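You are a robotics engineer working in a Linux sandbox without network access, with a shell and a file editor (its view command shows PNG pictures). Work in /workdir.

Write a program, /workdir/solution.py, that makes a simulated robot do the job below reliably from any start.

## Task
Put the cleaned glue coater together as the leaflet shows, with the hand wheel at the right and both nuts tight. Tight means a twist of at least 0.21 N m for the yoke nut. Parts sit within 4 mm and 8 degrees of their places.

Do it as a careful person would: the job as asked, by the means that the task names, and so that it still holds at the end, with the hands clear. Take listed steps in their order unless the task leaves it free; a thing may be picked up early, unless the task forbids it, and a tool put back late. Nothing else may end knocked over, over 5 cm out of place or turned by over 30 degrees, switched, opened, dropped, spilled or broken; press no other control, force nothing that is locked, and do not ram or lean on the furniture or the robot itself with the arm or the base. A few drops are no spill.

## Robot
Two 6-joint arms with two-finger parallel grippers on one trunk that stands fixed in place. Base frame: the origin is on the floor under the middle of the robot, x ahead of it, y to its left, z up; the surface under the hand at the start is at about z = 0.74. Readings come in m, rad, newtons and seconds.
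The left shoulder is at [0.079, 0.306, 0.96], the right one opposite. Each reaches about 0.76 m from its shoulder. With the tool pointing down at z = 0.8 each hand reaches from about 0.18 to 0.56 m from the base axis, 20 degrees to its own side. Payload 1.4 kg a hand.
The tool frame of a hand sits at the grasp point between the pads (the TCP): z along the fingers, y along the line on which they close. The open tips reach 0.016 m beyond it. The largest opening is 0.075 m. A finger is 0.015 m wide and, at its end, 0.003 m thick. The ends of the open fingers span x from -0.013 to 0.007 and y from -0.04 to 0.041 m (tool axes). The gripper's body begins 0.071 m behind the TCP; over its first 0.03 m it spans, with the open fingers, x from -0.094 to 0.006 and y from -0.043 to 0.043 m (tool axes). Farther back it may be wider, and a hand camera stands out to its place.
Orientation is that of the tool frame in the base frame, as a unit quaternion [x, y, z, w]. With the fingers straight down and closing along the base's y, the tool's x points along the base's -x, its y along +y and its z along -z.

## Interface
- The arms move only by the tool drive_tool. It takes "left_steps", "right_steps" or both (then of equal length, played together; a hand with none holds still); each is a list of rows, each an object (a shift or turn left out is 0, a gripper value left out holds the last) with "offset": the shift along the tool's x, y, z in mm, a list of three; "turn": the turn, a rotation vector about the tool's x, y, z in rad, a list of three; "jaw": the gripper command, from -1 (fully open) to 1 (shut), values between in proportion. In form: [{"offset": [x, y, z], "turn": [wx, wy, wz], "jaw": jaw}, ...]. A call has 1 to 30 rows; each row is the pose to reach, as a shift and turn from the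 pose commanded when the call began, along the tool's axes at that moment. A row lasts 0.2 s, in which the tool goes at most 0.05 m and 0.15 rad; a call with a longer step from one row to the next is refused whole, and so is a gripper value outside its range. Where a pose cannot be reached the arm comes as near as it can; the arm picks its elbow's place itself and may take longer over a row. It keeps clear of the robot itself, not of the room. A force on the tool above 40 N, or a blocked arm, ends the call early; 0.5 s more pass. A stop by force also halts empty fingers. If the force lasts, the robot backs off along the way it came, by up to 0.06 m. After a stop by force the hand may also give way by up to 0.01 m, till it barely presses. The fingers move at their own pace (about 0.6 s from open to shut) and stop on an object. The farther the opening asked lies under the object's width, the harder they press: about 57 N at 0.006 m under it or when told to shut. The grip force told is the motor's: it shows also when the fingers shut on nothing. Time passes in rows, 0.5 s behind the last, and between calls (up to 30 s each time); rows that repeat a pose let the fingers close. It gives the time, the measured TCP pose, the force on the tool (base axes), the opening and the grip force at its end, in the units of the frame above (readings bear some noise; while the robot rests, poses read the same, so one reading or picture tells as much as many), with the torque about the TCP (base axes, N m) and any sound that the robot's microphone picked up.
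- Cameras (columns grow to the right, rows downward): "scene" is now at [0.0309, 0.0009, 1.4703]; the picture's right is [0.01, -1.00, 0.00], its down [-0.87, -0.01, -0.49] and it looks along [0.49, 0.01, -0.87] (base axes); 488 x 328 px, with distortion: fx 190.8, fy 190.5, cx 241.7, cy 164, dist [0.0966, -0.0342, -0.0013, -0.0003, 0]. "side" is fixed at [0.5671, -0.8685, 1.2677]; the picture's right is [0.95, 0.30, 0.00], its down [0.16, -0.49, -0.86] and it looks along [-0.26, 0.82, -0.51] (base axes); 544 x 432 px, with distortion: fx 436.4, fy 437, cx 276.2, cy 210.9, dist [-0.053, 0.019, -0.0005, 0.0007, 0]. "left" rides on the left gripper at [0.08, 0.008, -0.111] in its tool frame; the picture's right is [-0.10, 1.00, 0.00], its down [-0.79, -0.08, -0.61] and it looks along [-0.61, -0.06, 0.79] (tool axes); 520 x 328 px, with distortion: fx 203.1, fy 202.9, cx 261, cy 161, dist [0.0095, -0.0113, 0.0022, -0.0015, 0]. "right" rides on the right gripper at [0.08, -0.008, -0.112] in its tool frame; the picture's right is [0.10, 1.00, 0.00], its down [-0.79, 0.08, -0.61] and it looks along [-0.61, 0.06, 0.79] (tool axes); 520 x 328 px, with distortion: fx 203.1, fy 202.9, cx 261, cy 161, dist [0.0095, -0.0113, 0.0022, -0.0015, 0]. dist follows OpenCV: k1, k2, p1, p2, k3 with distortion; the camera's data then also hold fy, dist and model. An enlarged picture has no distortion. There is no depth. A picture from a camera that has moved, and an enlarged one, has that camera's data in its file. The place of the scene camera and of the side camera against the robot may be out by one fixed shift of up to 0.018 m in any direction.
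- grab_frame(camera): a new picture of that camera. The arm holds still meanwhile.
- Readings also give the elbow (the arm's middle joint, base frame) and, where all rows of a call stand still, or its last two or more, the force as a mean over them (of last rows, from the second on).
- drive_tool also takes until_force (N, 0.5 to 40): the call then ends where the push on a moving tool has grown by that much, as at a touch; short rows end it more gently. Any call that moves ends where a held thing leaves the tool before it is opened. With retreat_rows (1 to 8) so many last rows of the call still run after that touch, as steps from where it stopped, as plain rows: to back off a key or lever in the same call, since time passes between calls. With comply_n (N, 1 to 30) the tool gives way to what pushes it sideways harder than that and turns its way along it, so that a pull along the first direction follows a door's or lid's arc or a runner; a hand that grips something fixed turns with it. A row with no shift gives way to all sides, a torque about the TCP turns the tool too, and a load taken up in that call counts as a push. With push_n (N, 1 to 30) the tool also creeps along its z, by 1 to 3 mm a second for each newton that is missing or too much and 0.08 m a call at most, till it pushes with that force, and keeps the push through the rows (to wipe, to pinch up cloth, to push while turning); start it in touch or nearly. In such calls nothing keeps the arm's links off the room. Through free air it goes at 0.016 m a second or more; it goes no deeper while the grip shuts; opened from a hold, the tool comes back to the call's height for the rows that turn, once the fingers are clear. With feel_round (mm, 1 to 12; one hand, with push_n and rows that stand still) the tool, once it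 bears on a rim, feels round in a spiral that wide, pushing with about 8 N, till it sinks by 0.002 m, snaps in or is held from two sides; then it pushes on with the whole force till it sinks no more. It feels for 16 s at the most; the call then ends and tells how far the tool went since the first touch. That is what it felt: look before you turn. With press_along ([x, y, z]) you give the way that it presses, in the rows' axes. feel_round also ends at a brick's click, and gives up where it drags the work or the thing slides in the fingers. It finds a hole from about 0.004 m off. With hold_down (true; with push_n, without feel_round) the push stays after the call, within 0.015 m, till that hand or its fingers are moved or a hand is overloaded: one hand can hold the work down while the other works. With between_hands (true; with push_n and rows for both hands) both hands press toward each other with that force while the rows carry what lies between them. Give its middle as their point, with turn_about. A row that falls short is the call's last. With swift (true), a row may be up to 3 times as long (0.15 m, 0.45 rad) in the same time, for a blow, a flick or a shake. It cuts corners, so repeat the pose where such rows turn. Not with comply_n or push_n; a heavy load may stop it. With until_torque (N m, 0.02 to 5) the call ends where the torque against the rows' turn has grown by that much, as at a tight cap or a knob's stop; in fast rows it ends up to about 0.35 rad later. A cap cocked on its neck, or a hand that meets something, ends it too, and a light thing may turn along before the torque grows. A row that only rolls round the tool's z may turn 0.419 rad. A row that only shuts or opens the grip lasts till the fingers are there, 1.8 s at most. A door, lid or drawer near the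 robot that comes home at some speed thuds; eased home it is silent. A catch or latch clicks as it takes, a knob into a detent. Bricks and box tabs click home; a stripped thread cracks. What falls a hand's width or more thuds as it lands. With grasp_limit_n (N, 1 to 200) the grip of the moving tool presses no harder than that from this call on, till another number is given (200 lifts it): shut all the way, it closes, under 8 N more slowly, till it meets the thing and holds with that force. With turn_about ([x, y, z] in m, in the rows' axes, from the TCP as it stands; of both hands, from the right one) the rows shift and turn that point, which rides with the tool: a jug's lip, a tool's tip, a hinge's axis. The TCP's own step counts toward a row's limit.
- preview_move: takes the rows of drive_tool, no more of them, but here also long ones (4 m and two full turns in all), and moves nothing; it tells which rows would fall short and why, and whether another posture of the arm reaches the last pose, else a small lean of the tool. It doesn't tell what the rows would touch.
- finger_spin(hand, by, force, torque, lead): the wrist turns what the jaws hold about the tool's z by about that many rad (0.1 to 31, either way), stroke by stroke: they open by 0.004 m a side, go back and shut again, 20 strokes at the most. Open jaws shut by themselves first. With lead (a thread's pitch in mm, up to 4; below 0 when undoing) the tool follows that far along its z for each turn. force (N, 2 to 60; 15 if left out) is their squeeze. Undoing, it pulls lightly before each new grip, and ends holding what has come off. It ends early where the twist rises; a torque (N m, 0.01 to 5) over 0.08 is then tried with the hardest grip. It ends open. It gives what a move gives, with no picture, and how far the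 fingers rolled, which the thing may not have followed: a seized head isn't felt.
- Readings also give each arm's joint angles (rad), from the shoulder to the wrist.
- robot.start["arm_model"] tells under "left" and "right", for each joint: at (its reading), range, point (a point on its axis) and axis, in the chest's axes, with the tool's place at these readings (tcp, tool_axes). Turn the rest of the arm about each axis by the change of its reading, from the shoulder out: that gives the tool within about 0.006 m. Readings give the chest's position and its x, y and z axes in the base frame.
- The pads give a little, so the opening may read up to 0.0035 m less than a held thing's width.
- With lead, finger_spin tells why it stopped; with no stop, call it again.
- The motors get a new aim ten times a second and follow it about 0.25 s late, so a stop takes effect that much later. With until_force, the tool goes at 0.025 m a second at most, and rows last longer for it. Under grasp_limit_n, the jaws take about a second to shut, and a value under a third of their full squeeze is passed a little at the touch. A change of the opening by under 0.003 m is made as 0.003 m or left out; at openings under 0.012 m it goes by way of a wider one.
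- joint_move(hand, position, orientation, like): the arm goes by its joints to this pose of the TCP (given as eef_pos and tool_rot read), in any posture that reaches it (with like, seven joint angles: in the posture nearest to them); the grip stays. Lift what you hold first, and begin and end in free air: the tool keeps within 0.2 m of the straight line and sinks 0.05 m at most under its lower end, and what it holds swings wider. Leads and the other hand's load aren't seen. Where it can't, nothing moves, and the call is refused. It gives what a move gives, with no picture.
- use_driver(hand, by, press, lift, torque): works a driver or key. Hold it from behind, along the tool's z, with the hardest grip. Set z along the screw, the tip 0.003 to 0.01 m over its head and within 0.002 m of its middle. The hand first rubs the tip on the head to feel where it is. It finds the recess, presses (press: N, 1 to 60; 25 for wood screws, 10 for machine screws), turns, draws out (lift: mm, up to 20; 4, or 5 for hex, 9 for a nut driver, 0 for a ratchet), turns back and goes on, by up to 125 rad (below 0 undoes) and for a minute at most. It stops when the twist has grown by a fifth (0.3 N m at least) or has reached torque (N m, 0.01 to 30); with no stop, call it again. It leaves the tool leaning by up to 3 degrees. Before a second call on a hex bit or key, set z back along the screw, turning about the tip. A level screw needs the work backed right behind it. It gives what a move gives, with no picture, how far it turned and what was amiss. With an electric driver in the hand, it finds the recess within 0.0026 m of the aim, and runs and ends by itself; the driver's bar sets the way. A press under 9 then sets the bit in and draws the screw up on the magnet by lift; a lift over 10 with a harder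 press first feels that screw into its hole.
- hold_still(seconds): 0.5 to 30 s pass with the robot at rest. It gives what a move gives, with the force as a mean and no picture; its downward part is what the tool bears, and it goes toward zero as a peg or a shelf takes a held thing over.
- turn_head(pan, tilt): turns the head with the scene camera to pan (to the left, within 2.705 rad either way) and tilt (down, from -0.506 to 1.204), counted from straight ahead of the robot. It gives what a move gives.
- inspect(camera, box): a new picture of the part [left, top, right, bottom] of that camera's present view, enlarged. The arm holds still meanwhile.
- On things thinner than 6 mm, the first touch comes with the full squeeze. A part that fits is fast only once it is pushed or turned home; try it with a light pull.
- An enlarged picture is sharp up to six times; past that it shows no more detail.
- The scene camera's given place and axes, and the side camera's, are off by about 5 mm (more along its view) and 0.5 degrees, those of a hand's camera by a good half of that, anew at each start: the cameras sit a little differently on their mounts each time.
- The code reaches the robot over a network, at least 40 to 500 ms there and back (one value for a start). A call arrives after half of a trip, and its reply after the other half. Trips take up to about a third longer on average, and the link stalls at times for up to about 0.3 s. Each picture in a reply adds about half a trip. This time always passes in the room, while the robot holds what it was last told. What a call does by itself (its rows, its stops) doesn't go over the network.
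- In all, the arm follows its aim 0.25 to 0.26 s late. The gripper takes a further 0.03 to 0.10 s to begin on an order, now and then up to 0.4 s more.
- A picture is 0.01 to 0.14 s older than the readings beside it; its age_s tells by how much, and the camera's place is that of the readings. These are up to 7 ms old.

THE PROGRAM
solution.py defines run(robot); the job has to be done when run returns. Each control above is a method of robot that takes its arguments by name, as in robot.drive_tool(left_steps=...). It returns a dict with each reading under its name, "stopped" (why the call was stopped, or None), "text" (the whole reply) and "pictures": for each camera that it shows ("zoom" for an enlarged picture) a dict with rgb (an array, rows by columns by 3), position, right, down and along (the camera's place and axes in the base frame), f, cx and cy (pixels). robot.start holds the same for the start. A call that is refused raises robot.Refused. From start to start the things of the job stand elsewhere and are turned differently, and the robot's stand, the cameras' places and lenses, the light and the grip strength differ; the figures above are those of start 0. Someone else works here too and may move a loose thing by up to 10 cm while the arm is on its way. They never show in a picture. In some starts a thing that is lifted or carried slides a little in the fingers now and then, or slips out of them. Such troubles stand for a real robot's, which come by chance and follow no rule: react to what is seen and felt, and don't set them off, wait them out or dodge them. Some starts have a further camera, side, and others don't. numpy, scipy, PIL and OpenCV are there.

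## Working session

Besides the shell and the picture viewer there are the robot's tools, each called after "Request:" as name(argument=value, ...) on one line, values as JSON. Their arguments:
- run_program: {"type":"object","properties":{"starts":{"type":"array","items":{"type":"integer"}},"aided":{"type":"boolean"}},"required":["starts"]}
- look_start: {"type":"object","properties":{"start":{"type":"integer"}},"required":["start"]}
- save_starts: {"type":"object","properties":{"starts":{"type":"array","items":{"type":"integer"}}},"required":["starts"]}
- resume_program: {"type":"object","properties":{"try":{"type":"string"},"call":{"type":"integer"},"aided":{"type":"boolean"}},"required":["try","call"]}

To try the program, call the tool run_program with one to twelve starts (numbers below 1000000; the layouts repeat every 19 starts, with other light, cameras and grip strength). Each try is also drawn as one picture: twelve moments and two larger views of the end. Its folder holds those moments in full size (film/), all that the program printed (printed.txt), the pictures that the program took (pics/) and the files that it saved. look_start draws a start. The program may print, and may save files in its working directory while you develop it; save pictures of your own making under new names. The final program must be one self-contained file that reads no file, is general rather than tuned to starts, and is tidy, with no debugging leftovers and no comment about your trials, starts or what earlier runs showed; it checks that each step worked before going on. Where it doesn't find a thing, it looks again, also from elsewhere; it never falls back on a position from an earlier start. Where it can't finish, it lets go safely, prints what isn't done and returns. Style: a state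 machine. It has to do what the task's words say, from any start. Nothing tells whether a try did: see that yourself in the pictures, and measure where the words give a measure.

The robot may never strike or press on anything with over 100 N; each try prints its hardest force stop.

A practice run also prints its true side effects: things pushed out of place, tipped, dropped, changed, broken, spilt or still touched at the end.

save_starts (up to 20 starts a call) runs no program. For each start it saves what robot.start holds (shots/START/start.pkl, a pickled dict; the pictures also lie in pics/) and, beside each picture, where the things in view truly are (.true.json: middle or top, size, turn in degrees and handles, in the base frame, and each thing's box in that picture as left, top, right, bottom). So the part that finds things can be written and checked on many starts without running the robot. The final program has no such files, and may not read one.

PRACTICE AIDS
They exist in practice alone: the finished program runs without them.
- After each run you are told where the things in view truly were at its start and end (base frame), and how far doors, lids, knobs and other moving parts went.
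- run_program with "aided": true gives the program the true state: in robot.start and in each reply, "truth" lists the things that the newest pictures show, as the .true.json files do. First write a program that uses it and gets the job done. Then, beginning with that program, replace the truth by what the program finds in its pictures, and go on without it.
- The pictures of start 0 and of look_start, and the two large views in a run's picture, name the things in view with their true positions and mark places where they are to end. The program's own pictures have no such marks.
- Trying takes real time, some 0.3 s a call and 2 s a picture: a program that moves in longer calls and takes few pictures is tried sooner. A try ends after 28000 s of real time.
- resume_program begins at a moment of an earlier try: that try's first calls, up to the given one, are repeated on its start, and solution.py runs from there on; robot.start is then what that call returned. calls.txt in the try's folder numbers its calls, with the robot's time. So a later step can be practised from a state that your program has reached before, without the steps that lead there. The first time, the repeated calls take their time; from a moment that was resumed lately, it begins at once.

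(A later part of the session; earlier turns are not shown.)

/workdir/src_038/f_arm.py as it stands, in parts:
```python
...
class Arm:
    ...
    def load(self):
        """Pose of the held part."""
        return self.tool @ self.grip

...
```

Request:
run_program(starts=[107,108,109,111,112,98,97,101,104,105,95,103])

```text
start 107: the program ran to its end; ended at 1971 s after 977 calls; force stops 0; side effects: none; picture: runs/038_start107/film.png
truly, at the start (base frame, m): coater frame middle [0.555, 0.015, 0.814], turned -90.0 degrees; glue trough middle [0.374, 0.444, 0.76], turned 104.0 degrees; feed table middle [0.37, 0.126, 0.769], turned 102.0 degrees; steel roller middle [0.48, 0.325, 0.777], turned -87.0 degrees; rubber roller middle [0.559, 0.34, 0.777], turned -87.0 degrees; yoke middle [0.634, 0.334, 0.761], turned -87.0 degrees; lower bearing middle [0.531, -0.43, 0.757], turned 99.0 degrees; middle bearing middle [0.343, -0.199, 0.77], turned 53.0 degrees; upper bearing middle [0.417, -0.232, 0.761], turned 85.0 degrees; spring sleeve middle [0.466, -0.243, 0.759], turned -39.0 degrees; lower bearing middle [0.525, -0.154, 0.757], turned 110.0 degrees; middle bearing middle [0.366, -0.341, 0.77], turned -151.0 degrees; upper bearing middle [0.48, -0.316, 0.761], turned 72.0 degrees; spring sleeve middle [0.524, -0.326, 0.759], turned -128.0 degrees; yoke nut middle [0.634, -0.177, 0.757], turned -10.0 degrees; yoke nut middle [0.641, -0.233, 0.757], turned 18.0 degrees
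truly, at the end (base frame, m): coater frame middle [0.389, 0.034, 0.814], turned -90.0 degrees; glue trough middle [0.406, 0.034, 0.765], turned -90.0 degrees; feed table middle [0.353, 0.034, 0.778], turned 90.0 degrees; steel roller middle [0.407, 0.024, 0.784], turned -90.0 degrees; rubber roller middle [0.407, 0.036, 0.825], turned 90.0 degrees; yoke middle [0.407, 0.035, 0.867], turned -90.0 degrees; lower bearing middle [0.408, 0.112, 0.776], turned 90.0 degrees; middle bearing middle [0.407, 0.112, 0.805], turned 90.0 degrees; upper bearing middle [0.406, -0.044, 0.838], turned 90.0 degrees; spring sleeve middle [0.406, -0.043, 0.851], turned 51.0 degrees; lower bearing middle [0.406, -0.045, 0.776], turned 90.0 degrees; middle bearing middle [0.406, -0.045, 0.805], turned -90.0 degrees; upper bearing middle [0.407, 0.112, 0.838], turned 90.0 degrees; spring sleeve middle [0.406, 0.112, 0.851], turned -113.0 degrees; yoke nut middle [0.429, -0.044, 0.879], turned -48.0 degrees; yoke nut middle [0.385, 0.112, 0.879], turned 23.0 degrees
fit: the trough has slipped
The glue coater is together and both nuts are tight.

start 108: the program ran to its end; ended at 1983 s after 1014 calls; force stops 0; side effects: none; picture: runs/038_start108/film.png
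truly, at the start (base frame, m): coater frame middle [0.567, 0.008, 0.814], turned -173.0 degrees; glue trough middle [0.407, 0.406, 0.76], turned -87.0 degrees; feed table middle [0.429, 0.2, 0.773], turned -108.0 degrees; steel roller middle [0.531, 0.307, 0.777], turned -85.0 degrees; rubber roller middle [0.61, 0.325, 0.777], turned -85.0 degrees; yoke middle [0.685, 0.321, 0.761], turned -85.0 degrees; lower bearing middle [0.549, -0.232, 0.757], turned 138.0 degrees; middle bearing middle [0.406, -0.349, 0.77], turned 166.0 degrees; upper bearing middle [0.41, -0.405, 0.761], turned -173.0 degrees; spring sleeve middle [0.466, -0.405, 0.759], turned 99.0 degrees; lower bearing middle [0.524, -0.144, 0.757], turned 5.0 degrees; middle bearing middle [0.405, -0.263, 0.77], turned 120.0 degrees; upper bearing middle [0.584, -0.398, 0.761], turned -38.0 degrees; spring sleeve middle [0.503, -0.281, 0.759], turned -93.0 degrees; yoke nut middle [0.685, -0.231, 0.757], turned 65.0 degrees; yoke nut middle [0.708, -0.375, 0.757], turned -101.0 degrees
truly, at the end (base frame, m): coater frame middle [0.481, 0.027, 0.814], turned -179.0 degrees; glue trough middle [0.48, 0.01, 0.765], turned -179.0 degrees; feed table middle [0.48, 0.063, 0.778], turned 180.0 degrees; steel roller middle [0.468, 0.009, 0.784], turned -180.0 degrees; rubber roller middle [0.481, 0.009, 0.825], turned 1.0 degrees; yoke middle [0.481, 0.009, 0.867], turned 180.0 degrees; lower bearing middle [0.402, 0.008, 0.776], turned -179.0 degrees; middle bearing middle [0.402, 0.008, 0.805], turned -179.0 degrees; upper bearing middle [0.403, 0.008, 0.838], turned 0.0 degrees; spring sleeve middle [0.558, 0.01, 0.851], turned 140.0 degrees; lower bearing middle [0.559, 0.01, 0.776], turned 0.0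 degrees; middle bearing middle [0.559, 0.01, 0.805], turned 1.0 degrees; upper bearing middle [0.558, 0.009, 0.838], turned 1.0 degrees; spring sleeve middle [0.403, 0.008, 0.851], turned -105.0 degrees; yoke nut middle [0.403, -0.014, 0.879], turned 127.0 degrees; yoke nut middle [0.559, 0.031, 0.879], turned -64.0 degrees
The glue coater is together and both nuts are tight.

start 109: the program ran to its end; ended at 2255 s after 1063 calls; force stops 0; side effects: none; picture: runs/038_start109/film.png
truly, at the start (base frame, m): coater frame middle [0.541, 0.049, 0.814], turned -16.0 degrees; glue trough middle [0.392, 0.521, 0.758], turned 169.0 degrees; feed table middle [0.394, 0.156, 0.757], turned -176.0 degrees; steel roller middle [0.478, 0.352, 0.777], turned -91.0 degrees; rubber roller middle [0.558, 0.361, 0.777], turned -91.0 degrees; yoke middle [0.632, 0.349, 0.761], turned -91.0 degrees; lower bearing middle [0.355, -0.142, 0.757], turned -10.0 degrees; middle bearing middle [0.341, -0.226, 0.77], turned -7.0 degrees; upper bearing middle [0.51, -0.415, 0.75], turned 67.0 degrees; spring sleeve middle [0.597, -0.4, 0.75], turned 136.0 degrees; lower bearing middle [0.481, -0.131, 0.757], turned 6.0 degrees; middle bearing middle [0.373, -0.31, 0.77], turned 69.0 degrees; upper bearing middle [0.453, -0.289, 0.761], turned 140.0 degrees; spring sleeve middle [0.571, -0.272, 0.759], turned 21.0 degrees; yoke nut middle [0.726, -0.182, 0.748], turned 148.0 degrees; yoke nut middle [0.598, -0.335, 0.757], turned 18.0 degrees
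truly, at the end (base frame, m): coater frame middle [0.412, 0.029, 0.814], turned -16.0 degrees; glue trough middle [0.418, 0.047, 0.765], turned 164.0 degrees; feed table middle [0.402, -0.006, 0.778], turned -16.0 degrees; steel roller middle [0.426, 0.044, 0.784], turned -16.0 degrees; rubber roller middle [0.416, 0.047, 0.825], turned 164.0 degrees; yoke middle [0.417, 0.046, 0.867], turned 164.0 degrees; lower bearing middle [0.341, 0.068, 0.776], turned -16.0 degrees; middle bearing middle [0.342, 0.068, 0.805], turned -16.0 degrees; upper bearing middle [0.493, 0.025, 0.838], turned -16.0 degrees; spring sleeve middle [0.493, 0.025, 0.851], turned -75.0 degrees; lower bearing middle [0.492, 0.025, 0.776], turned -16.0 degrees; middle bearing middle [0.492, 0.025, 0.805], turned 164.0 degrees; upper bearing middle [0.342, 0.067, 0.838], turned 164.0 degrees; spring sleeve middle [0.342, 0.067, 0.851], turned 52.0 degrees; yoke nut middle [0.498, 0.046, 0.879], turned 109.0 degrees; yoke nut middle [0.336, 0.046, 0.879], turned 38.0 degrees
The glue coater is together and both nuts are tight.

start 111: the program ran to its end; ended at 2916 s after 1269 calls; force stops 0; side effects: none; picture: runs/038_start111/film.png
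truly, at the start (base frame, m): coater frame middle [0.563, 0.014, 0.814], turned -149.0 degrees; glue trough middle [0.43, 0.38, 0.76], turned -90.0 degrees; feed table middle [0.411, 0.222, 0.773], turned -173.0 degrees; steel roller middle [0.526, 0.304, 0.777], turned -90.0 degrees; rubber roller middle [0.606, 0.315, 0.777], turned -90.0 degrees; yoke middle [0.68, 0.305, 0.761], turned -90.0 degrees; lower bearing middle [0.509, -0.174, 0.757], turned 14.0 degrees; middle bearing middle [0.44, -0.475, 0.756], turned -179.0 degrees; upper bearing middle [0.455, -0.268, 0.761], turned 62.0 degrees; spring sleeve middle [0.436, -0.173, 0.759], turned 100.0 degrees; lower bearing middle [0.565, -0.175, 0.757], turned -90.0 degrees; middle bearing middle [0.444, -0.308, 0.77], turned 93.0 degrees; upper bearing middle [0.539, -0.41, 0.761], turned 58.0 degrees; spring sleeve middle [0.509, -0.318, 0.759], turned -64.0 degrees; yoke nut middle [0.626, -0.228, 0.757], turned -97.0 degrees; yoke nut middle [0.793, -0.265, 0.748], turned 136.0 degrees
truly, at the end (base frame, m): coater frame middle [0.48, 0.016, 0.814], turned -146.0 degrees; glue trough middle [0.489, 0.001, 0.765], turned 34.0 degrees; feed table middle [0.459, 0.046, 0.778], turned -146.0 degrees; steel roller middle [0.48, -0.005, 0.784], turned -146.0 degrees; rubber roller middle [0.489, 0.001, 0.825], turned 34.0 degrees; yoke middle [0.491, 0.001, 0.867], turned -146.0 degrees; lower bearing middle [0.425, -0.042, 0.776], turned 34.0 degrees; middle bearing middle [0.555, 0.045, 0.805], turned 34.0 degrees; upper bearing middle [0.425, -0.042, 0.838], turned 34.0 degrees; spring sleeve middle [0.425, -0.042, 0.851], turned -78.0 degrees; lower bearing middle [0.554, 0.045, 0.776], turned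 -146.0 degrees; middle bearing middle [0.425, -0.043, 0.805], turned -146.0 degrees; upper bearing middle [0.554, 0.045, 0.838], turned 34.0 degrees; spring sleeve middle [0.554, 0.046, 0.851], turned -34.0 degrees; yoke nut middle [0.438, -0.061, 0.879], turned 130.0 degrees; yoke nut middle [0.542, 0.063, 0.879], turned 113.0 degrees
pull: the left arm was stopped: stopped in row 5 (left hand): the arm was blocked; the commanded pose is now the measured one
take: the trough is not in the fingers
fit: the middle bearing does not get past the studs
The glue coater is together and both nuts are tight.

start 112: the program ran to its end; ended at 2570 s after 1202 calls; force stops 0; side effects: none; picture: runs/038_start112/film.png
truly, at the start (base frame, m): coater frame middle [0.584, -0.003, 0.814], turned 161.0 degrees; glue trough middle [0.438, 0.386, 0.76], turned 76.0 degrees; feed table middle [0.388, 0.152, 0.773], turned -69.0 degrees; steel roller middle [0.531, 0.287, 0.777], turned -95.0 degrees; rubber roller middle [0.612, 0.291, 0.777], turned -95.0 degrees; yoke middle [0.685, 0.274, 0.761], turned -95.0 degrees; lower bearing middle [0.521, -0.411, 0.757], turned -5.0 degrees; middle bearing middle [0.522, -0.263, 0.77], turned -132.0 degrees; upper bearing middle [0.39, -0.355, 0.761], turned -86.0 degrees; spring sleeve middle [0.397, -0.261, 0.759], turned 113.0 degrees; lower bearing middle [0.564, -0.204, 0.757], turned 52.0 degrees; middle bearing middle [0.576, -0.259, 0.77], turned -88.0 degrees; upper bearing middle [0.517, -0.371, 0.761], turned -100.0 degrees; spring sleeve middle [0.575, -0.351, 0.759], turned 5.0 degrees; yoke nut middle [0.639, -0.199, 0.757], turned -148.0 degrees; yoke nut middle [0.774, -0.288, 0.748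], turned 75.0 degrees
truly, at the end (base frame, m): coater frame middle [0.479, -0.02, 0.814], turned 159.0 degrees; glue trough middle [0.474, -0.036, 0.765], turned -21.0 degrees; feed table middle [0.491, 0.013, 0.778], turned -21.0 degrees; steel roller middle [0.462, -0.032, 0.784], turned 159.0 degrees; rubber roller middle [0.474, -0.037, 0.825], turned 159.0 degrees; yoke middle [0.473, -0.037, 0.867], turned 159.0 degrees; lower bearing middle [0.4, -0.009, 0.776], turned -21.0 degrees; middle bearing middle [0.4, -0.009, 0.805], turned -21.0 degrees; upper bearing middle [0.4, -0.009, 0.838], turned -21.0 degrees; spring sleeve middle [0.4, -0.009, 0.851], turned 111.0 degrees; lower bearing middle [0.546, -0.065, 0.776], turned 159.0 degrees; middle bearing middle [0.545, -0.065, 0.805], turned -21.0 degrees; upper bearing middle [0.546, -0.065, 0.838], turned -21.0 degrees; spring sleeve middle [0.546, -0.066, 0.851], turned 116.0 degrees; yoke nut middle [0.392, -0.03, 0.879], turned 46.0 degrees; yoke nut middle [0.554, -0.044, 0.879], turned 82.0 degrees
take: the middle bearing does not sit right in the fingers
The glue coater is together and both nuts are tight.

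start 98: the program ran to its end; ended at 2401 s after 1062 calls; force stops 0; side effects: none; picture: runs/038_start98/film.png
truly, at the start (base frame, m): coater frame middle [0.537, 0.065, 0.814], turned 80.0 degrees; glue trough middle [0.385, 0.437, 0.76], turned -91.0 degrees; feed table middle [0.36, 0.261, 0.773], turned -122.0 degrees; steel roller middle [0.479, 0.359, 0.777], turned -91.0 degrees; rubber roller middle [0.559, 0.368, 0.777], turned -91.0 degrees; yoke middle [0.633, 0.357, 0.761], turned -91.0 degrees; lower bearing middle [0.351, -0.303, 0.757], turned -178.0 degrees; middle bearing middle [0.345, -0.216, 0.77], turned 65.0 degrees; upper bearing middle [0.546, -0.197, 0.761], turned 151.0 degrees; spring sleeve middle [0.439, -0.297, 0.759], turned 8.0 degrees; lower bearing middle [0.487, -0.122, 0.757], turned 71.0 degrees; middle bearing middle [0.452, -0.184, 0.77], turned -153.0 degrees; upper bearing middle [0.563, -0.273, 0.761], turned 113.0 degrees; spring sleeve middle [0.482, -0.332, 0.759], turned -93.0 degrees; yoke nut middle [0.748, -0.216, 0.748], turned 156.0 degrees; yoke nut middle [0.759, -0.305, 0.748], turned -104.0 degrees
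truly, at the end (base frame, m): coater frame middle [0.406, 0.057, 0.814], turned 81.0 degrees; glue trough middle [0.388, 0.061, 0.765], turned 81.0 degrees; feed table middle [0.442, 0.052, 0.778], turned 81.0 degrees; steel roller middle [0.39, 0.07, 0.784], turned 81.0 degrees; rubber roller middle [0.388, 0.062, 0.825], turned 81.0 degrees; yoke middle [0.389, 0.06, 0.867], turned -99.0 degrees; lower bearing middle [0.4, 0.138, 0.776], turned 81.0 degrees; middle bearing middle [0.4, 0.138, 0.805], turned -99.0 degrees; upper bearing middle [0.376, -0.017, 0.838], turned 81.0 degrees; spring sleeve middle [0.376, -0.017, 0.851], turned 104.0 degrees; lower bearing middle [0.376, -0.016, 0.776], turned 81.0 degrees; middle bearing middle [0.376, -0.018, 0.805], turned 81.0 degrees; upper bearing middle [0.4, 0.138, 0.838], turned 81.0 degrees; spring sleeve middle [0.4, 0.138, 0.851], turned -164.0 degrees; yoke nut middle [0.398, -0.02, 0.879], turned 177.0 degrees; yoke nut middle [0.379, 0.141, 0.879], turned -69.0 degrees
take: the middle bearing has slipped
take: the rubber roller has slipped
recover: the rubber roller has slipped
The glue coater is together and both nuts are tight.

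start 97: the program ran to its end; ended at 2248 s after 1033 calls; force stops 0; side effects: none; picture: runs/038_start97/film.png
truly, at the start (base frame, m): coater frame middle [0.505, 0.025, 0.814], turned -94.0 degrees; glue trough middle [0.314, 0.438, 0.76], turned -52.0 degrees; feed table middle [0.321, 0.262, 0.773], turned -124.0 degrees; steel roller middle [0.426, 0.304, 0.777], turned -90.0 degrees; rubber roller middle [0.506, 0.315, 0.777], turned -90.0 degrees; yoke middle [0.58, 0.305, 0.761], turned -90.0 degrees; lower bearing middle [0.37, -0.286, 0.757], turned 170.0 degrees; middle bearing middle [0.376, -0.475, 0.756], turned 28.0 degrees; upper bearing middle [0.418, -0.418, 0.761], turned 86.0 degrees; spring sleeve middle [0.359, -0.232, 0.759], turned -166.0 degrees; lower bearing middle [0.454, -0.107, 0.75], turned 114.0 degrees; middle bearing middle [0.424, -0.245, 0.77], turned -76.0 degrees; upper bearing middle [0.46, -0.372, 0.761], turned -10.0 degrees; spring sleeve middle [0.508, -0.273, 0.759], turned -54.0 degrees; yoke nut middle [0.7, -0.329, 0.748], turned 146.0 degrees; yoke nut middle [0.618, -0.379, 0.757], turned 162.0 degrees
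truly, at the end (base frame, m): coater frame middle [0.391, 0.036, 0.814], turned -93.0 degrees; glue trough middle [0.41, 0.035, 0.765], turned 87.0 degrees; feed table middle [0.355, 0.038, 0.778], turned 87.0 degrees; steel roller middle [0.409, 0.026, 0.784], turned -93.0 degrees; rubber roller middle [0.41, 0.037, 0.825], turned 87.0 degrees; yoke middle [0.409, 0.036, 0.867], turned -93.0 degrees; lower bearing middle [0.406, -0.043, 0.776], turned -93.0 degrees; middle bearing middle [0.406, -0.043, 0.805], turned 87.0 degrees; upper bearing middle [0.414, 0.113, 0.838], turned 87.0 degrees; spring sleeve middle [0.405, -0.042, 0.851], turned 75.0 degrees; lower bearing middle [0.413, 0.114, 0.776], turned -93.0 degrees; middle bearing middle [0.413, 0.114, 0.805], turned -93.0 degrees; upper bearing middle [0.405, -0.042, 0.838], turned 87.0 degrees; spring sleeve middle [0.413, 0.113, 0.851], turned -25.0 degrees; yoke nut middle [0.391, 0.114, 0.879], turned 173.0 degrees; yoke nut middle [0.428, -0.044, 0.879], turned 38.0 degrees
inspect: the middle bearing is not where it was
inspect: the middle bearing is not where it was
The glue coater is together and both nuts are tight.

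start 101: the program ran to its end; ended at 1941 s after 1052 calls; force stops 0; side effects: none; picture: runs/038_start101/film.png
truly, at the start (base frame, m): coater frame middle [0.544, 0.006, 0.814], turned 14.0 degrees; glue trough middle [0.359, 0.468, 0.756], turned -135.0 degrees; feed table middle [0.375, 0.158, 0.773], turned 145.0 degrees; steel roller middle [0.479, 0.275, 0.777], turned -84.0 degrees; rubber roller middle [0.558, 0.294, 0.777], turned -84.0 degrees; yoke middle [0.633, 0.292, 0.761], turned -84.0 degrees; lower bearing middle [0.329, -0.244, 0.757], turned -38.0 degrees; middle bearing middle [0.624, -0.432, 0.77], turned 127.0 degrees; upper bearing middle [0.329, -0.363, 0.761], turned -144.0 degrees; spring sleeve middle [0.382, -0.249, 0.759], turned -114.0 degrees; lower bearing middle [0.519, -0.205, 0.757], turned -41.0 degrees; middle bearing middle [0.396, -0.206, 0.77], turned 50.0 degrees; upper bearing middle [0.539, -0.379, 0.761], turned 27.0 degrees; spring sleeve middle [0.459, -0.337, 0.759], turned -61.0 degrees; yoke nut middle [0.638, -0.205, 0.757], turned -82.0 degrees; yoke nut middle [0.608, -0.378, 0.757], turned -156.0 degrees
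truly, at the end (base frame, m): coater frame middle [0.427, 0.012, 0.814], turned 12.0 degrees; glue trough middle [0.424, 0.031, 0.765], turned -168.0 degrees; feed table middle [0.434, -0.022, 0.778], turned -167.0 degrees; steel roller middle [0.432, 0.032, 0.784], turned 13.0 degrees; rubber roller middle [0.421, 0.03, 0.825], turned -168.0 degrees; yoke middle [0.422, 0.03, 0.867], turned -167.0 degrees; lower bearing middle [0.346, 0.013, 0.776], turned 12.0 degrees; middle bearing middle [0.5, 0.047, 0.805], turned -168.0 degrees; upper bearing middle [0.346, 0.013, 0.838], turned 12.0 degrees; spring sleeve middle [0.346, 0.013, 0.851], turned 81.0 degrees; lower bearing middle [0.499, 0.047, 0.776], turned 13.0 degrees; middle bearing middle [0.346, 0.014, 0.805], turned -168.0 degrees; upper bearing middle [0.499, 0.046, 0.838], turned -168.0 degrees; spring sleeve middle [0.499, 0.046, 0.851], turned -49.0 degrees; yoke nut middle [0.494, 0.068, 0.879], turned 148.0 degrees; yoke nut middle [0.351, -0.008, 0.879], turned -145.0 degrees
take: the middle bearing has slipped
fit: the yoke has slipped
The glue coater is together and both nuts are tight.

start 104: the program ran to its end; ended at 2039 s after 966 calls; force stops 0; side effects: none; picture: runs/038_start104/film.png
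truly, at the start (base frame, m): coater frame middle [0.466, 0.019, 0.814], turned -95.0 degrees; glue trough middle [0.322, 0.409, 0.76], turned -58.0 degrees; feed table middle [0.325, 0.25, 0.773], turned 83.0 degrees; steel roller middle [0.426, 0.304, 0.777], turned -90.0 degrees; rubber roller middle [0.506, 0.315, 0.777], turned -90.0 degrees; yoke middle [0.58, 0.305, 0.761], turned -90.0 degrees; lower bearing middle [0.366, -0.353, 0.757], turned -158.0 degrees; middle bearing middle [0.328, -0.201, 0.77], turned 133.0 degrees; upper bearing middle [0.482, -0.453, 0.758], turned 4.0 degrees; spring sleeve middle [0.278, -0.393, 0.75], turned -124.0 degrees; lower bearing middle [0.435, -0.171, 0.757], turned -72.0 degrees; middle bearing middle [0.565, -0.487, 0.75], turned 70.0 degrees; upper bearing middle [0.426, -0.347, 0.761], turned -44.0 degrees; spring sleeve middle [0.518, -0.409, 0.759], turned 14.0 degrees; yoke nut middle [0.686, -0.29, 0.748], turned 162.0 degrees; yoke nut middle [0.756, -0.364, 0.748], turned -100.0 degrees
truly, at the end (base frame, m): coater frame middle [0.384, 0.02, 0.814], turned -94.0 degrees; glue trough middle [0.401, 0.018, 0.765], turned 87.0 degrees; feed table middle [0.348, 0.023, 0.778], turned -94.0 degrees; steel roller middle [0.401, 0.008, 0.784], turned -94.0 degrees; rubber roller middle [0.402, 0.019, 0.825], turned 86.0 degrees; yoke middle [0.402, 0.019, 0.867], turned -94.0 degrees; lower bearing middle [0.397, -0.059, 0.776], turned -94.0 degrees; middle bearing middle [0.397, -0.059, 0.805], turned 86.0 degrees; upper bearing middle [0.407, 0.098, 0.838], turned 86.0 degrees; spring sleeve middle [0.407, 0.098, 0.851], turned -141.0 degrees; lower bearing middle [0.407, 0.098, 0.776], turned -94.0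 degrees; middle bearing middle [0.407, 0.097, 0.805], turned 86.0 degrees; upper bearing middle [0.396, -0.059, 0.838], turned -94.0 degrees; spring sleeve middle [0.396, -0.059, 0.851], turned 133.0 degrees; yoke nut middle [0.385, 0.099, 0.879], turned -147.0 degrees; yoke nut middle [0.418, -0.06, 0.879], turned -26.0 degrees
The glue coater is together and both nuts are tight.

start 105: the program ran to its end; ended at 1901 s after 947 calls; force stops 0; side effects: none; picture: runs/038_start105/film.png
truly, at the start (base frame, m): coater frame middle [0.508, 0.06, 0.814], turned -83.0 degrees; glue trough middle [0.365, 0.421, 0.76], turned -115.0 degrees; feed table middle [0.396, 0.259, 0.773], turned 60.0 degrees; steel roller middle [0.478, 0.376, 0.777], turned -88.0 degrees; rubber roller middle [0.557, 0.39, 0.777], turned -88.0 degrees; yoke middle [0.632, 0.383, 0.761], turned -88.0 degrees; lower bearing middle [0.455, -0.169, 0.757], turned -55.0 degrees; middle bearing middle [0.342, -0.203, 0.77], turned -4.0 degrees; upper bearing middle [0.384, -0.294, 0.761], turned -49.0 degrees; spring sleeve middle [0.533, -0.402, 0.747], turned -16.0 degrees; lower bearing middle [0.538, -0.085, 0.757], turned -40.0 degrees; middle bearing middle [0.515, -0.195, 0.77], turned -90.0 degrees; upper bearing middle [0.492, -0.301, 0.761], turned -125.0 degrees; spring sleeve middle [0.584, -0.329, 0.759], turned -106.0 degrees; yoke nut middle [0.575, -0.209, 0.757], turned -125.0 degrees; yoke nut middle [0.657, -0.229, 0.757], turned -9.0 degrees
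truly, at the end (base frame, m): coater frame middle [0.391, 0.051, 0.814], turned -83.0 degrees; glue trough middle [0.408, 0.052, 0.765], turned 98.0 degrees; feed table middle [0.355, 0.047, 0.778], turned -83.0 degrees; steel roller middle [0.41, 0.043, 0.784], turned -84.0 degrees; rubber roller middle [0.409, 0.054, 0.825], turned 97.0 degrees; yoke middle [0.408, 0.054, 0.867], turned -83.0 degrees; lower bearing middle [0.418, -0.025, 0.776], turned -84.0 degrees; middle bearing middle [0.418, -0.025, 0.805], turned -83.0 degrees; upper bearing middle [0.4, 0.13, 0.838], turned -83.0 degrees; spring sleeve middle [0.4, 0.13, 0.851], turned 161.0 degrees; lower bearing middle [0.4, 0.131, 0.776], turned -83.0 degrees; middle bearing middle [0.4, 0.131, 0.805], turned -83.0 degrees; upper bearing middle [0.418, -0.024, 0.838], turned -83.0 degrees; spring sleeve middle [0.417, -0.024, 0.851], turned -128.0 degrees; yoke nut middle [0.44, -0.022, 0.879], turned 81.0 degrees; yoke nut middle [0.378, 0.128, 0.879], turned 110.0 degrees
The glue coater is together and both nuts are tight.

start 95: the program ran to its end; ended at 2235 s after 1038 calls; force stops 1, the hardest at 40 N; side effects: none; picture: runs/038_start95/film.png
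truly, at the start (base frame, m): coater frame middle [0.49, -0.004, 0.814], turned -97.0 degrees; glue trough middle [0.324, 0.408, 0.76], turned -63.0 degrees; feed table middle [0.293, 0.121, 0.769], turned 88.0 degrees; steel roller middle [0.428, 0.317, 0.777], turned -90.0 degrees; rubber roller middle [0.508, 0.329, 0.777], turned -90.0 degrees; yoke middle [0.583, 0.319, 0.761], turned -90.0 degrees; lower bearing middle [0.541, -0.454, 0.752], turned -121.0 degrees; middle bearing middle [0.372, -0.301, 0.77], turned -124.0 degrees; upper bearing middle [0.314, -0.261, 0.761], turned 171.0 degrees; spring sleeve middle [0.335, -0.398, 0.759], turned -100.0 degrees; lower bearing middle [0.472, -0.147, 0.757], turned 149.0 degrees; middle bearing middle [0.466, -0.435, 0.77], turned -47.0 degrees; upper bearing middle [0.476, -0.287, 0.761], turned -69.0 degrees; spring sleeve middle [0.442, -0.364, 0.759], turned -99.0 degrees; yoke nut middle [0.633, -0.232, 0.749], turned 88.0 degrees; yoke nut middle [0.555, -0.283, 0.757], turned -125.0 degrees
truly, at the end (base frame, m): coater frame middle [0.365, 0.026, 0.814], turned -97.0 degrees; glue trough middle [0.382, 0.023, 0.765], turned 83.0 degrees; feed table middle [0.329, 0.031, 0.778], turned 82.0 degrees; steel roller middle [0.381, 0.014, 0.784], turned -98.0 degrees; rubber roller middle [0.383, 0.025, 0.825], turned 82.0 degrees; yoke middle [0.382, 0.024, 0.867], turned -97.0 degrees; lower bearing middle [0.393, 0.101, 0.776], turned -98.0 degrees; middle bearing middle [0.393, 0.101, 0.805], turned 82.0 degrees; upper bearing middle [0.372, -0.054, 0.838], turned 82.0 degrees; spring sleeve middle [0.372, -0.054, 0.851], turned 14.0 degrees; lower bearing middle [0.372, -0.054, 0.776], turned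 82.0 degrees; middle bearing middle [0.372, -0.054, 0.805], turned -98.0 degrees; upper bearing middle [0.393, 0.101, 0.838], turned -97.0 degrees; spring sleeve middle [0.393, 0.101, 0.851], turned -175.0 degrees; yoke nut middle [0.371, 0.104, 0.879], turned 35.0 degrees; yoke nut middle [0.394, -0.057, 0.879], turned 92.0 degrees
fit: the right arm was stopped: stopped in row 26 (right hand): the force on the tool passed its limit at 40 N (the readings are from after the stop); the commanded pose is now the measured one
The glue coater is together and both nuts are tight.

start 103: the program ran to its end; ended at 2246 s after 1071 calls; force stops 0; side effects: none; picture: runs/038_start103/film.png
truly, at the start (base frame, m): coater frame middle [0.559, -0.006, 0.814], turned 150.0 degrees; glue trough middle [0.43, 0.38, 0.76], turned -90.0 degrees; feed table middle [0.393, 0.189, 0.773], turned 86.0 degrees; steel roller middle [0.526, 0.304, 0.777], turned -90.0 degrees; rubber roller middle [0.606, 0.315, 0.777], turned -90.0 degrees; yoke middle [0.68, 0.305, 0.761], turned -90.0 degrees; lower bearing middle [0.409, -0.183, 0.757], turned -167.0 degrees; middle bearing middle [0.563, -0.468, 0.75], turned -102.0 degrees; upper bearing middle [0.421, -0.383, 0.761], turned 135.0 degrees; spring sleeve middle [0.401, -0.231, 0.759], turned -88.0 degrees; lower bearing middle [0.545, -0.149, 0.757], turned 67.0 degrees; middle bearing middle [0.517, -0.258, 0.77], turned -113.0 degrees; upper bearing middle [0.506, -0.363, 0.761], turned 174.0 degrees; spring sleeve middle [0.609, -0.312, 0.759], turned 89.0 degrees; yoke nut middle [0.687, -0.215, 0.757], turned -64.0 degrees; yoke nut middle [0.768, -0.301, 0.748], turned -73.0 degrees
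truly, at the end (base frame, m): coater frame middle [0.476, 0.007, 0.814], turned 153.0 degrees; glue trough middle [0.469, -0.008, 0.765], turned 153.0 degrees; feed table middle [0.492, 0.039, 0.778], turned 153.0 degrees; steel roller middle [0.457, -0.004, 0.784], turned 153.0 degrees; rubber roller middle [0.467, -0.008, 0.825], turned -27.0 degrees; yoke middle [0.468, -0.009, 0.867], turned 153.0 degrees; lower bearing middle [0.399, 0.026, 0.776], turned 153.0 degrees; middle bearing middle [0.538, -0.045, 0.805], turned -27.0 degrees; upper bearing middle [0.538, -0.045, 0.838], turned 153.0 degrees; spring sleeve middle [0.398, 0.026, 0.851], turned -96.0 degrees; lower bearing middle [0.538, -0.045, 0.776], turned 153.0 degrees; middle bearing middle [0.398, 0.027, 0.805], turned -27.0 degrees; upper bearing middle [0.398, 0.026, 0.838], turned -27.0 degrees; spring sleeve middle [0.538, -0.045, 0.851], turned 41.0 degrees; yoke nut middle [0.389, 0.007, 0.879], turned 0.0 degrees; yoke nut middle [0.548, -0.025, 0.879], turned -22.0 degrees
take: the sleeve does not sit right in the fingers
screw: something is in the right arm's way
The glue coater is together and both nuts are tight.
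```

```bash
cd /workdir; ls runs/038_start95; ls runs/038_start95/film; head -c 600 runs/038_start95/calls.txt
```

```text
calls.txt
film
film.png
pics
printed.txt
solution.py
00_0s.png
01_65s.png
02_117s.png
03_207s.png
04_326s.png
05_516s.png
06_724s.png
07_955s.png
08_1191s.png
09_1469s.png
10_1817s.png
11_2235s.png
1 0.9 s joint_move
2 5.0 s drive_tool
3 5.9 s joint_move
4 10.7 s drive_tool
5 11.9 s turn_head
6 12.2 s grab_frame
7 12.5 s inspect
8 12.8 s inspect
9 13.2 s inspect
10 13.5 s inspect
11 13.9 s inspect
12 14.2 s inspect
13 14.5 s inspect
14 14.9 s inspect
15 15.2 s inspect
16 15.6 s inspect
17 15.9 s inspect
18 16.2 s inspect
19 16.6 s inspect
20 16.9 s inspect
21 17.2 s inspect
22 42.7 s drive_tool
23 44.5 s drive_tool
24 44.7 s inspect
25 46.3 s drive_tool
26 46.6 s inspect
27 49.0 s drive_tool
28 49.2 s inspect
29 56.4 s drive_tool
30 60.0 s drive_tool
31 60.2 s inspect
32 65.0 s drive_too
```

Request:
look_start(start=98)

```text
clock: 0.0
left_eef_pos: [0.2883, 0.4225, 0.9724]
left_tool_rot: [-0.005, 1.0, 0.003, -0.007]
left_force: [0.1, 0.3, 0.4]
left_moment: [0.0, -0.03, 0.02]
left_finger_gap: 0.075
left_grasp_force: 0.1
left_joint angles: [-0.419, 0.11, 0.0, 1.742, 1.299, 1.583, -0.407]
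left_elbow: [0.105, 0.32, 1.2222]
right_eef_pos: [0.2291, -0.4981, 0.9721]
right_tool_rot: [0.006, 1.0, -0.006, -0.004]
right_force: [0.1, -0.3, 0.7]
right_moment: [-0.01, -0.03, 0.02]
right_finger_gap: 0.075
right_grasp_force: 0.1
right_joint angles: [-0.742, 0.07, 0.0, 1.785, 1.283, 1.583, -0.731]
right_elbow: [0.0879, -0.3261, 1.223]
chest position: [0.0001, -0.0, 0.9599]
chest axes: [[1.0, -0.0004, 0.0], [0.0004, 1.0, 0.0], [0.0, 0.0, 1.0]]
head pan, tilt: [0.175, 0.899]
pictures: runs/039_start98/pics/000_scene.png, runs/039_start98/pics/000_right.png, runs/039_start98/pics/000_left.png, runs/039_start98/pics/000_side.png
```

View /workdir/runs/039_start98/pics/000_side.png

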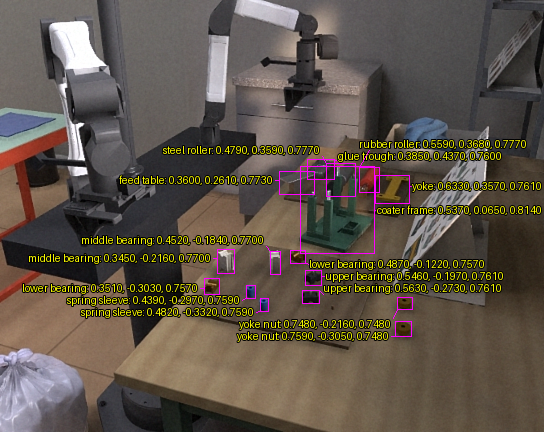

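View /workdir/runs/038_start98/film.png

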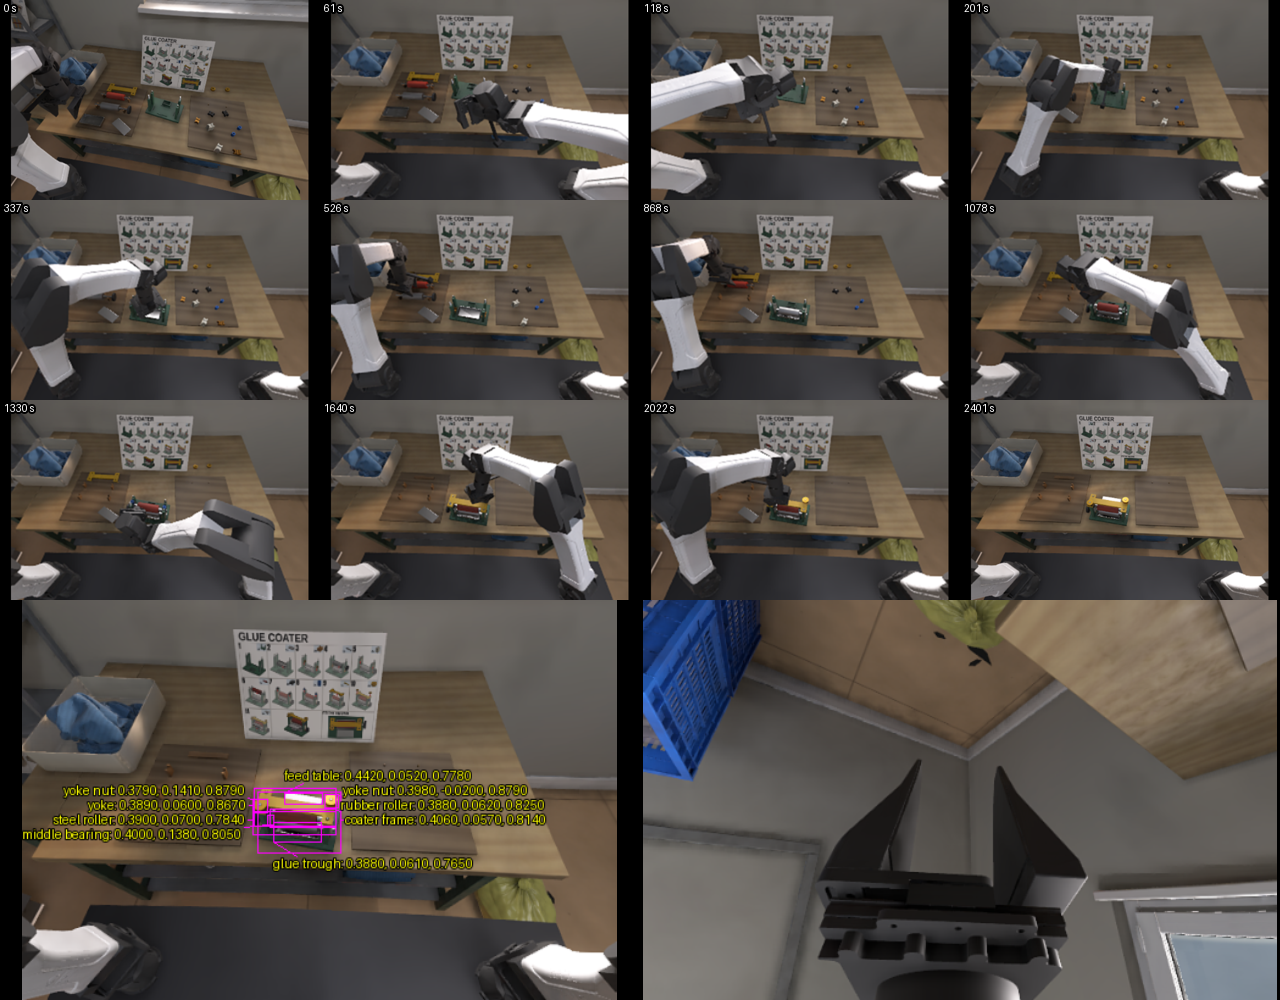

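```bash
cd /workdir; ls runs/038_start98/pics | wc -l; ls runs/038_start98/pics | tail -8; tail -5 runs/038_start98/calls.txt; python3 - <<'E'
import pickle
d=pickle.load(open('/workdir/runs/037_start58/trace.pkl','rb'))['trace']
tr=[r['truth'] for n,k,r in d if r.get('truth')]
for t in tr[-1]: print(t)
E
```

```text
632
975_zoom.json
975_zoom.png
976_zoom.json
976_zoom.png
990_zoom.json
990_zoom.png
991_zoom.json
991_zoom.png
1058 2386.7 s inspect
1059 2393.0 s drive_tool
1060 2393.3 s inspect
1061 2393.9 s inspect
1062 2400.6 s drive_tool
{'name': 'coater frame', 'centre': [0.395, 0.082, 0.814], 'size': [0.2, 0.125, 0.148], 'yaw': -90.0, 'tilt': 0, 'foot_top_z': [0.74, 0.888]}
{'name': 'glue trough', 'centre': [0.412, 0.082, 0.765], 'size': [0.117, 0.056, 0.022], 'yaw': -89.0, 'tilt': 0, 'foot_top_z': [0.754, 0.776]}
{'name': 'feed table', 'centre': [0.359, 0.083, 0.778], 'size': [0.1, 0.044, 0.049], 'yaw': 89.0, 'tilt': 0, 'foot_top_z': [0.754, 0.803]}
{'name': 'steel roller', 'centre': [0.413, 0.071, 0.784], 'size': [0.21, 0.048, 0.048], 'yaw': -90.0, 'tilt': 13, 'foot_top_z': [0.755, 0.813]}
{'name': 'rubber roller', 'centre': [0.413, 0.082, 0.825], 'size': [0.188, 0.04, 0.04], 'yaw': 90.0, 'tilt': 22, 'foot_top_z': [0.799, 0.851]}
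{'name': 'yoke', 'centre': [0.413, 0.083, 0.867], 'size': [0.182, 0.068, 0.008], 'yaw': -90.0, 'tilt': 0, 'foot_top_z': [0.863, 0.871]}
{'name': 'lower bearing', 'centre': [0.412, 0.004, 0.776], 'size': [0.02, 0.032, 0.016], 'yaw': -90.0, 'tilt': 0, 'foot_top_z': [0.768, 0.784]}
{'name': 'middle bearing', 'centre': [0.413, 0.161, 0.805], 'size': [0.02, 0.032, 0.042], 'yaw': -90.0, 'tilt': 0, 'foot_top_z': [0.784, 0.826]}
{'name': 'upper bearing', 'centre': [0.413, 0.16, 0.838], 'size': [0.02, 0.032, 0.025], 'yaw': 90.0, 'tilt': 0, 'foot_top_z': [0.826, 0.851]}
{'name': 'spring sleeve', 'centre': [0.412, 0.004, 0.851], 'size': [0.016, 0.016, 0.02], 'yaw': 71.0, 'tilt': 0, 'foot_top_z': [0.841, 0.861]}
{'name': 'lower bearing', 'centre': [0.414, 0.161, 0.776], 'size': [0.02, 0.032, 0.016], 'yaw': -90.0, 'tilt': 0, 'foot_top_z': [0.768, 0.784]}
{'name': 'middle bearing', 'centre': [0.412, 0.004, 0.805], 'size': [0.02, 0.032, 0.042], 'yaw': -90.0, 'tilt': 0, 'foot_top_z': [0.784, 0.826]}
{'name': 'upper bearing', 'centre': [0.412, 0.004, 0.838], 'size': [0.02, 0.032, 0.025], 'yaw': -90.0, 'tilt': 0, 'foot_top_z': [0.826, 0.851]}
{'name': 'spring sleeve', 'centre': [0.413, 0.16, 0.851], 'size': [0.016, 0.016, 0.02], 'yaw': 130.0, 'tilt': 0, 'foot_top_z': [0.841, 0.861]}
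{'name': 'yoke nut', 'centre': [0.391, 0.161, 0.879], 'size': [0.03, 0.03, 0.016], 'yaw': -32.0, 'tilt': 0, 'foot_top_z': [0.871, 0.887]}
{'name': 'yoke nut', 'centre': [0.434, 0.004, 0.879], 'size': [0.03, 0.03, 0.016], 'yaw': 123.0, 'tilt': 0, 'foot_top_z': [0.871, 0.887]}
```

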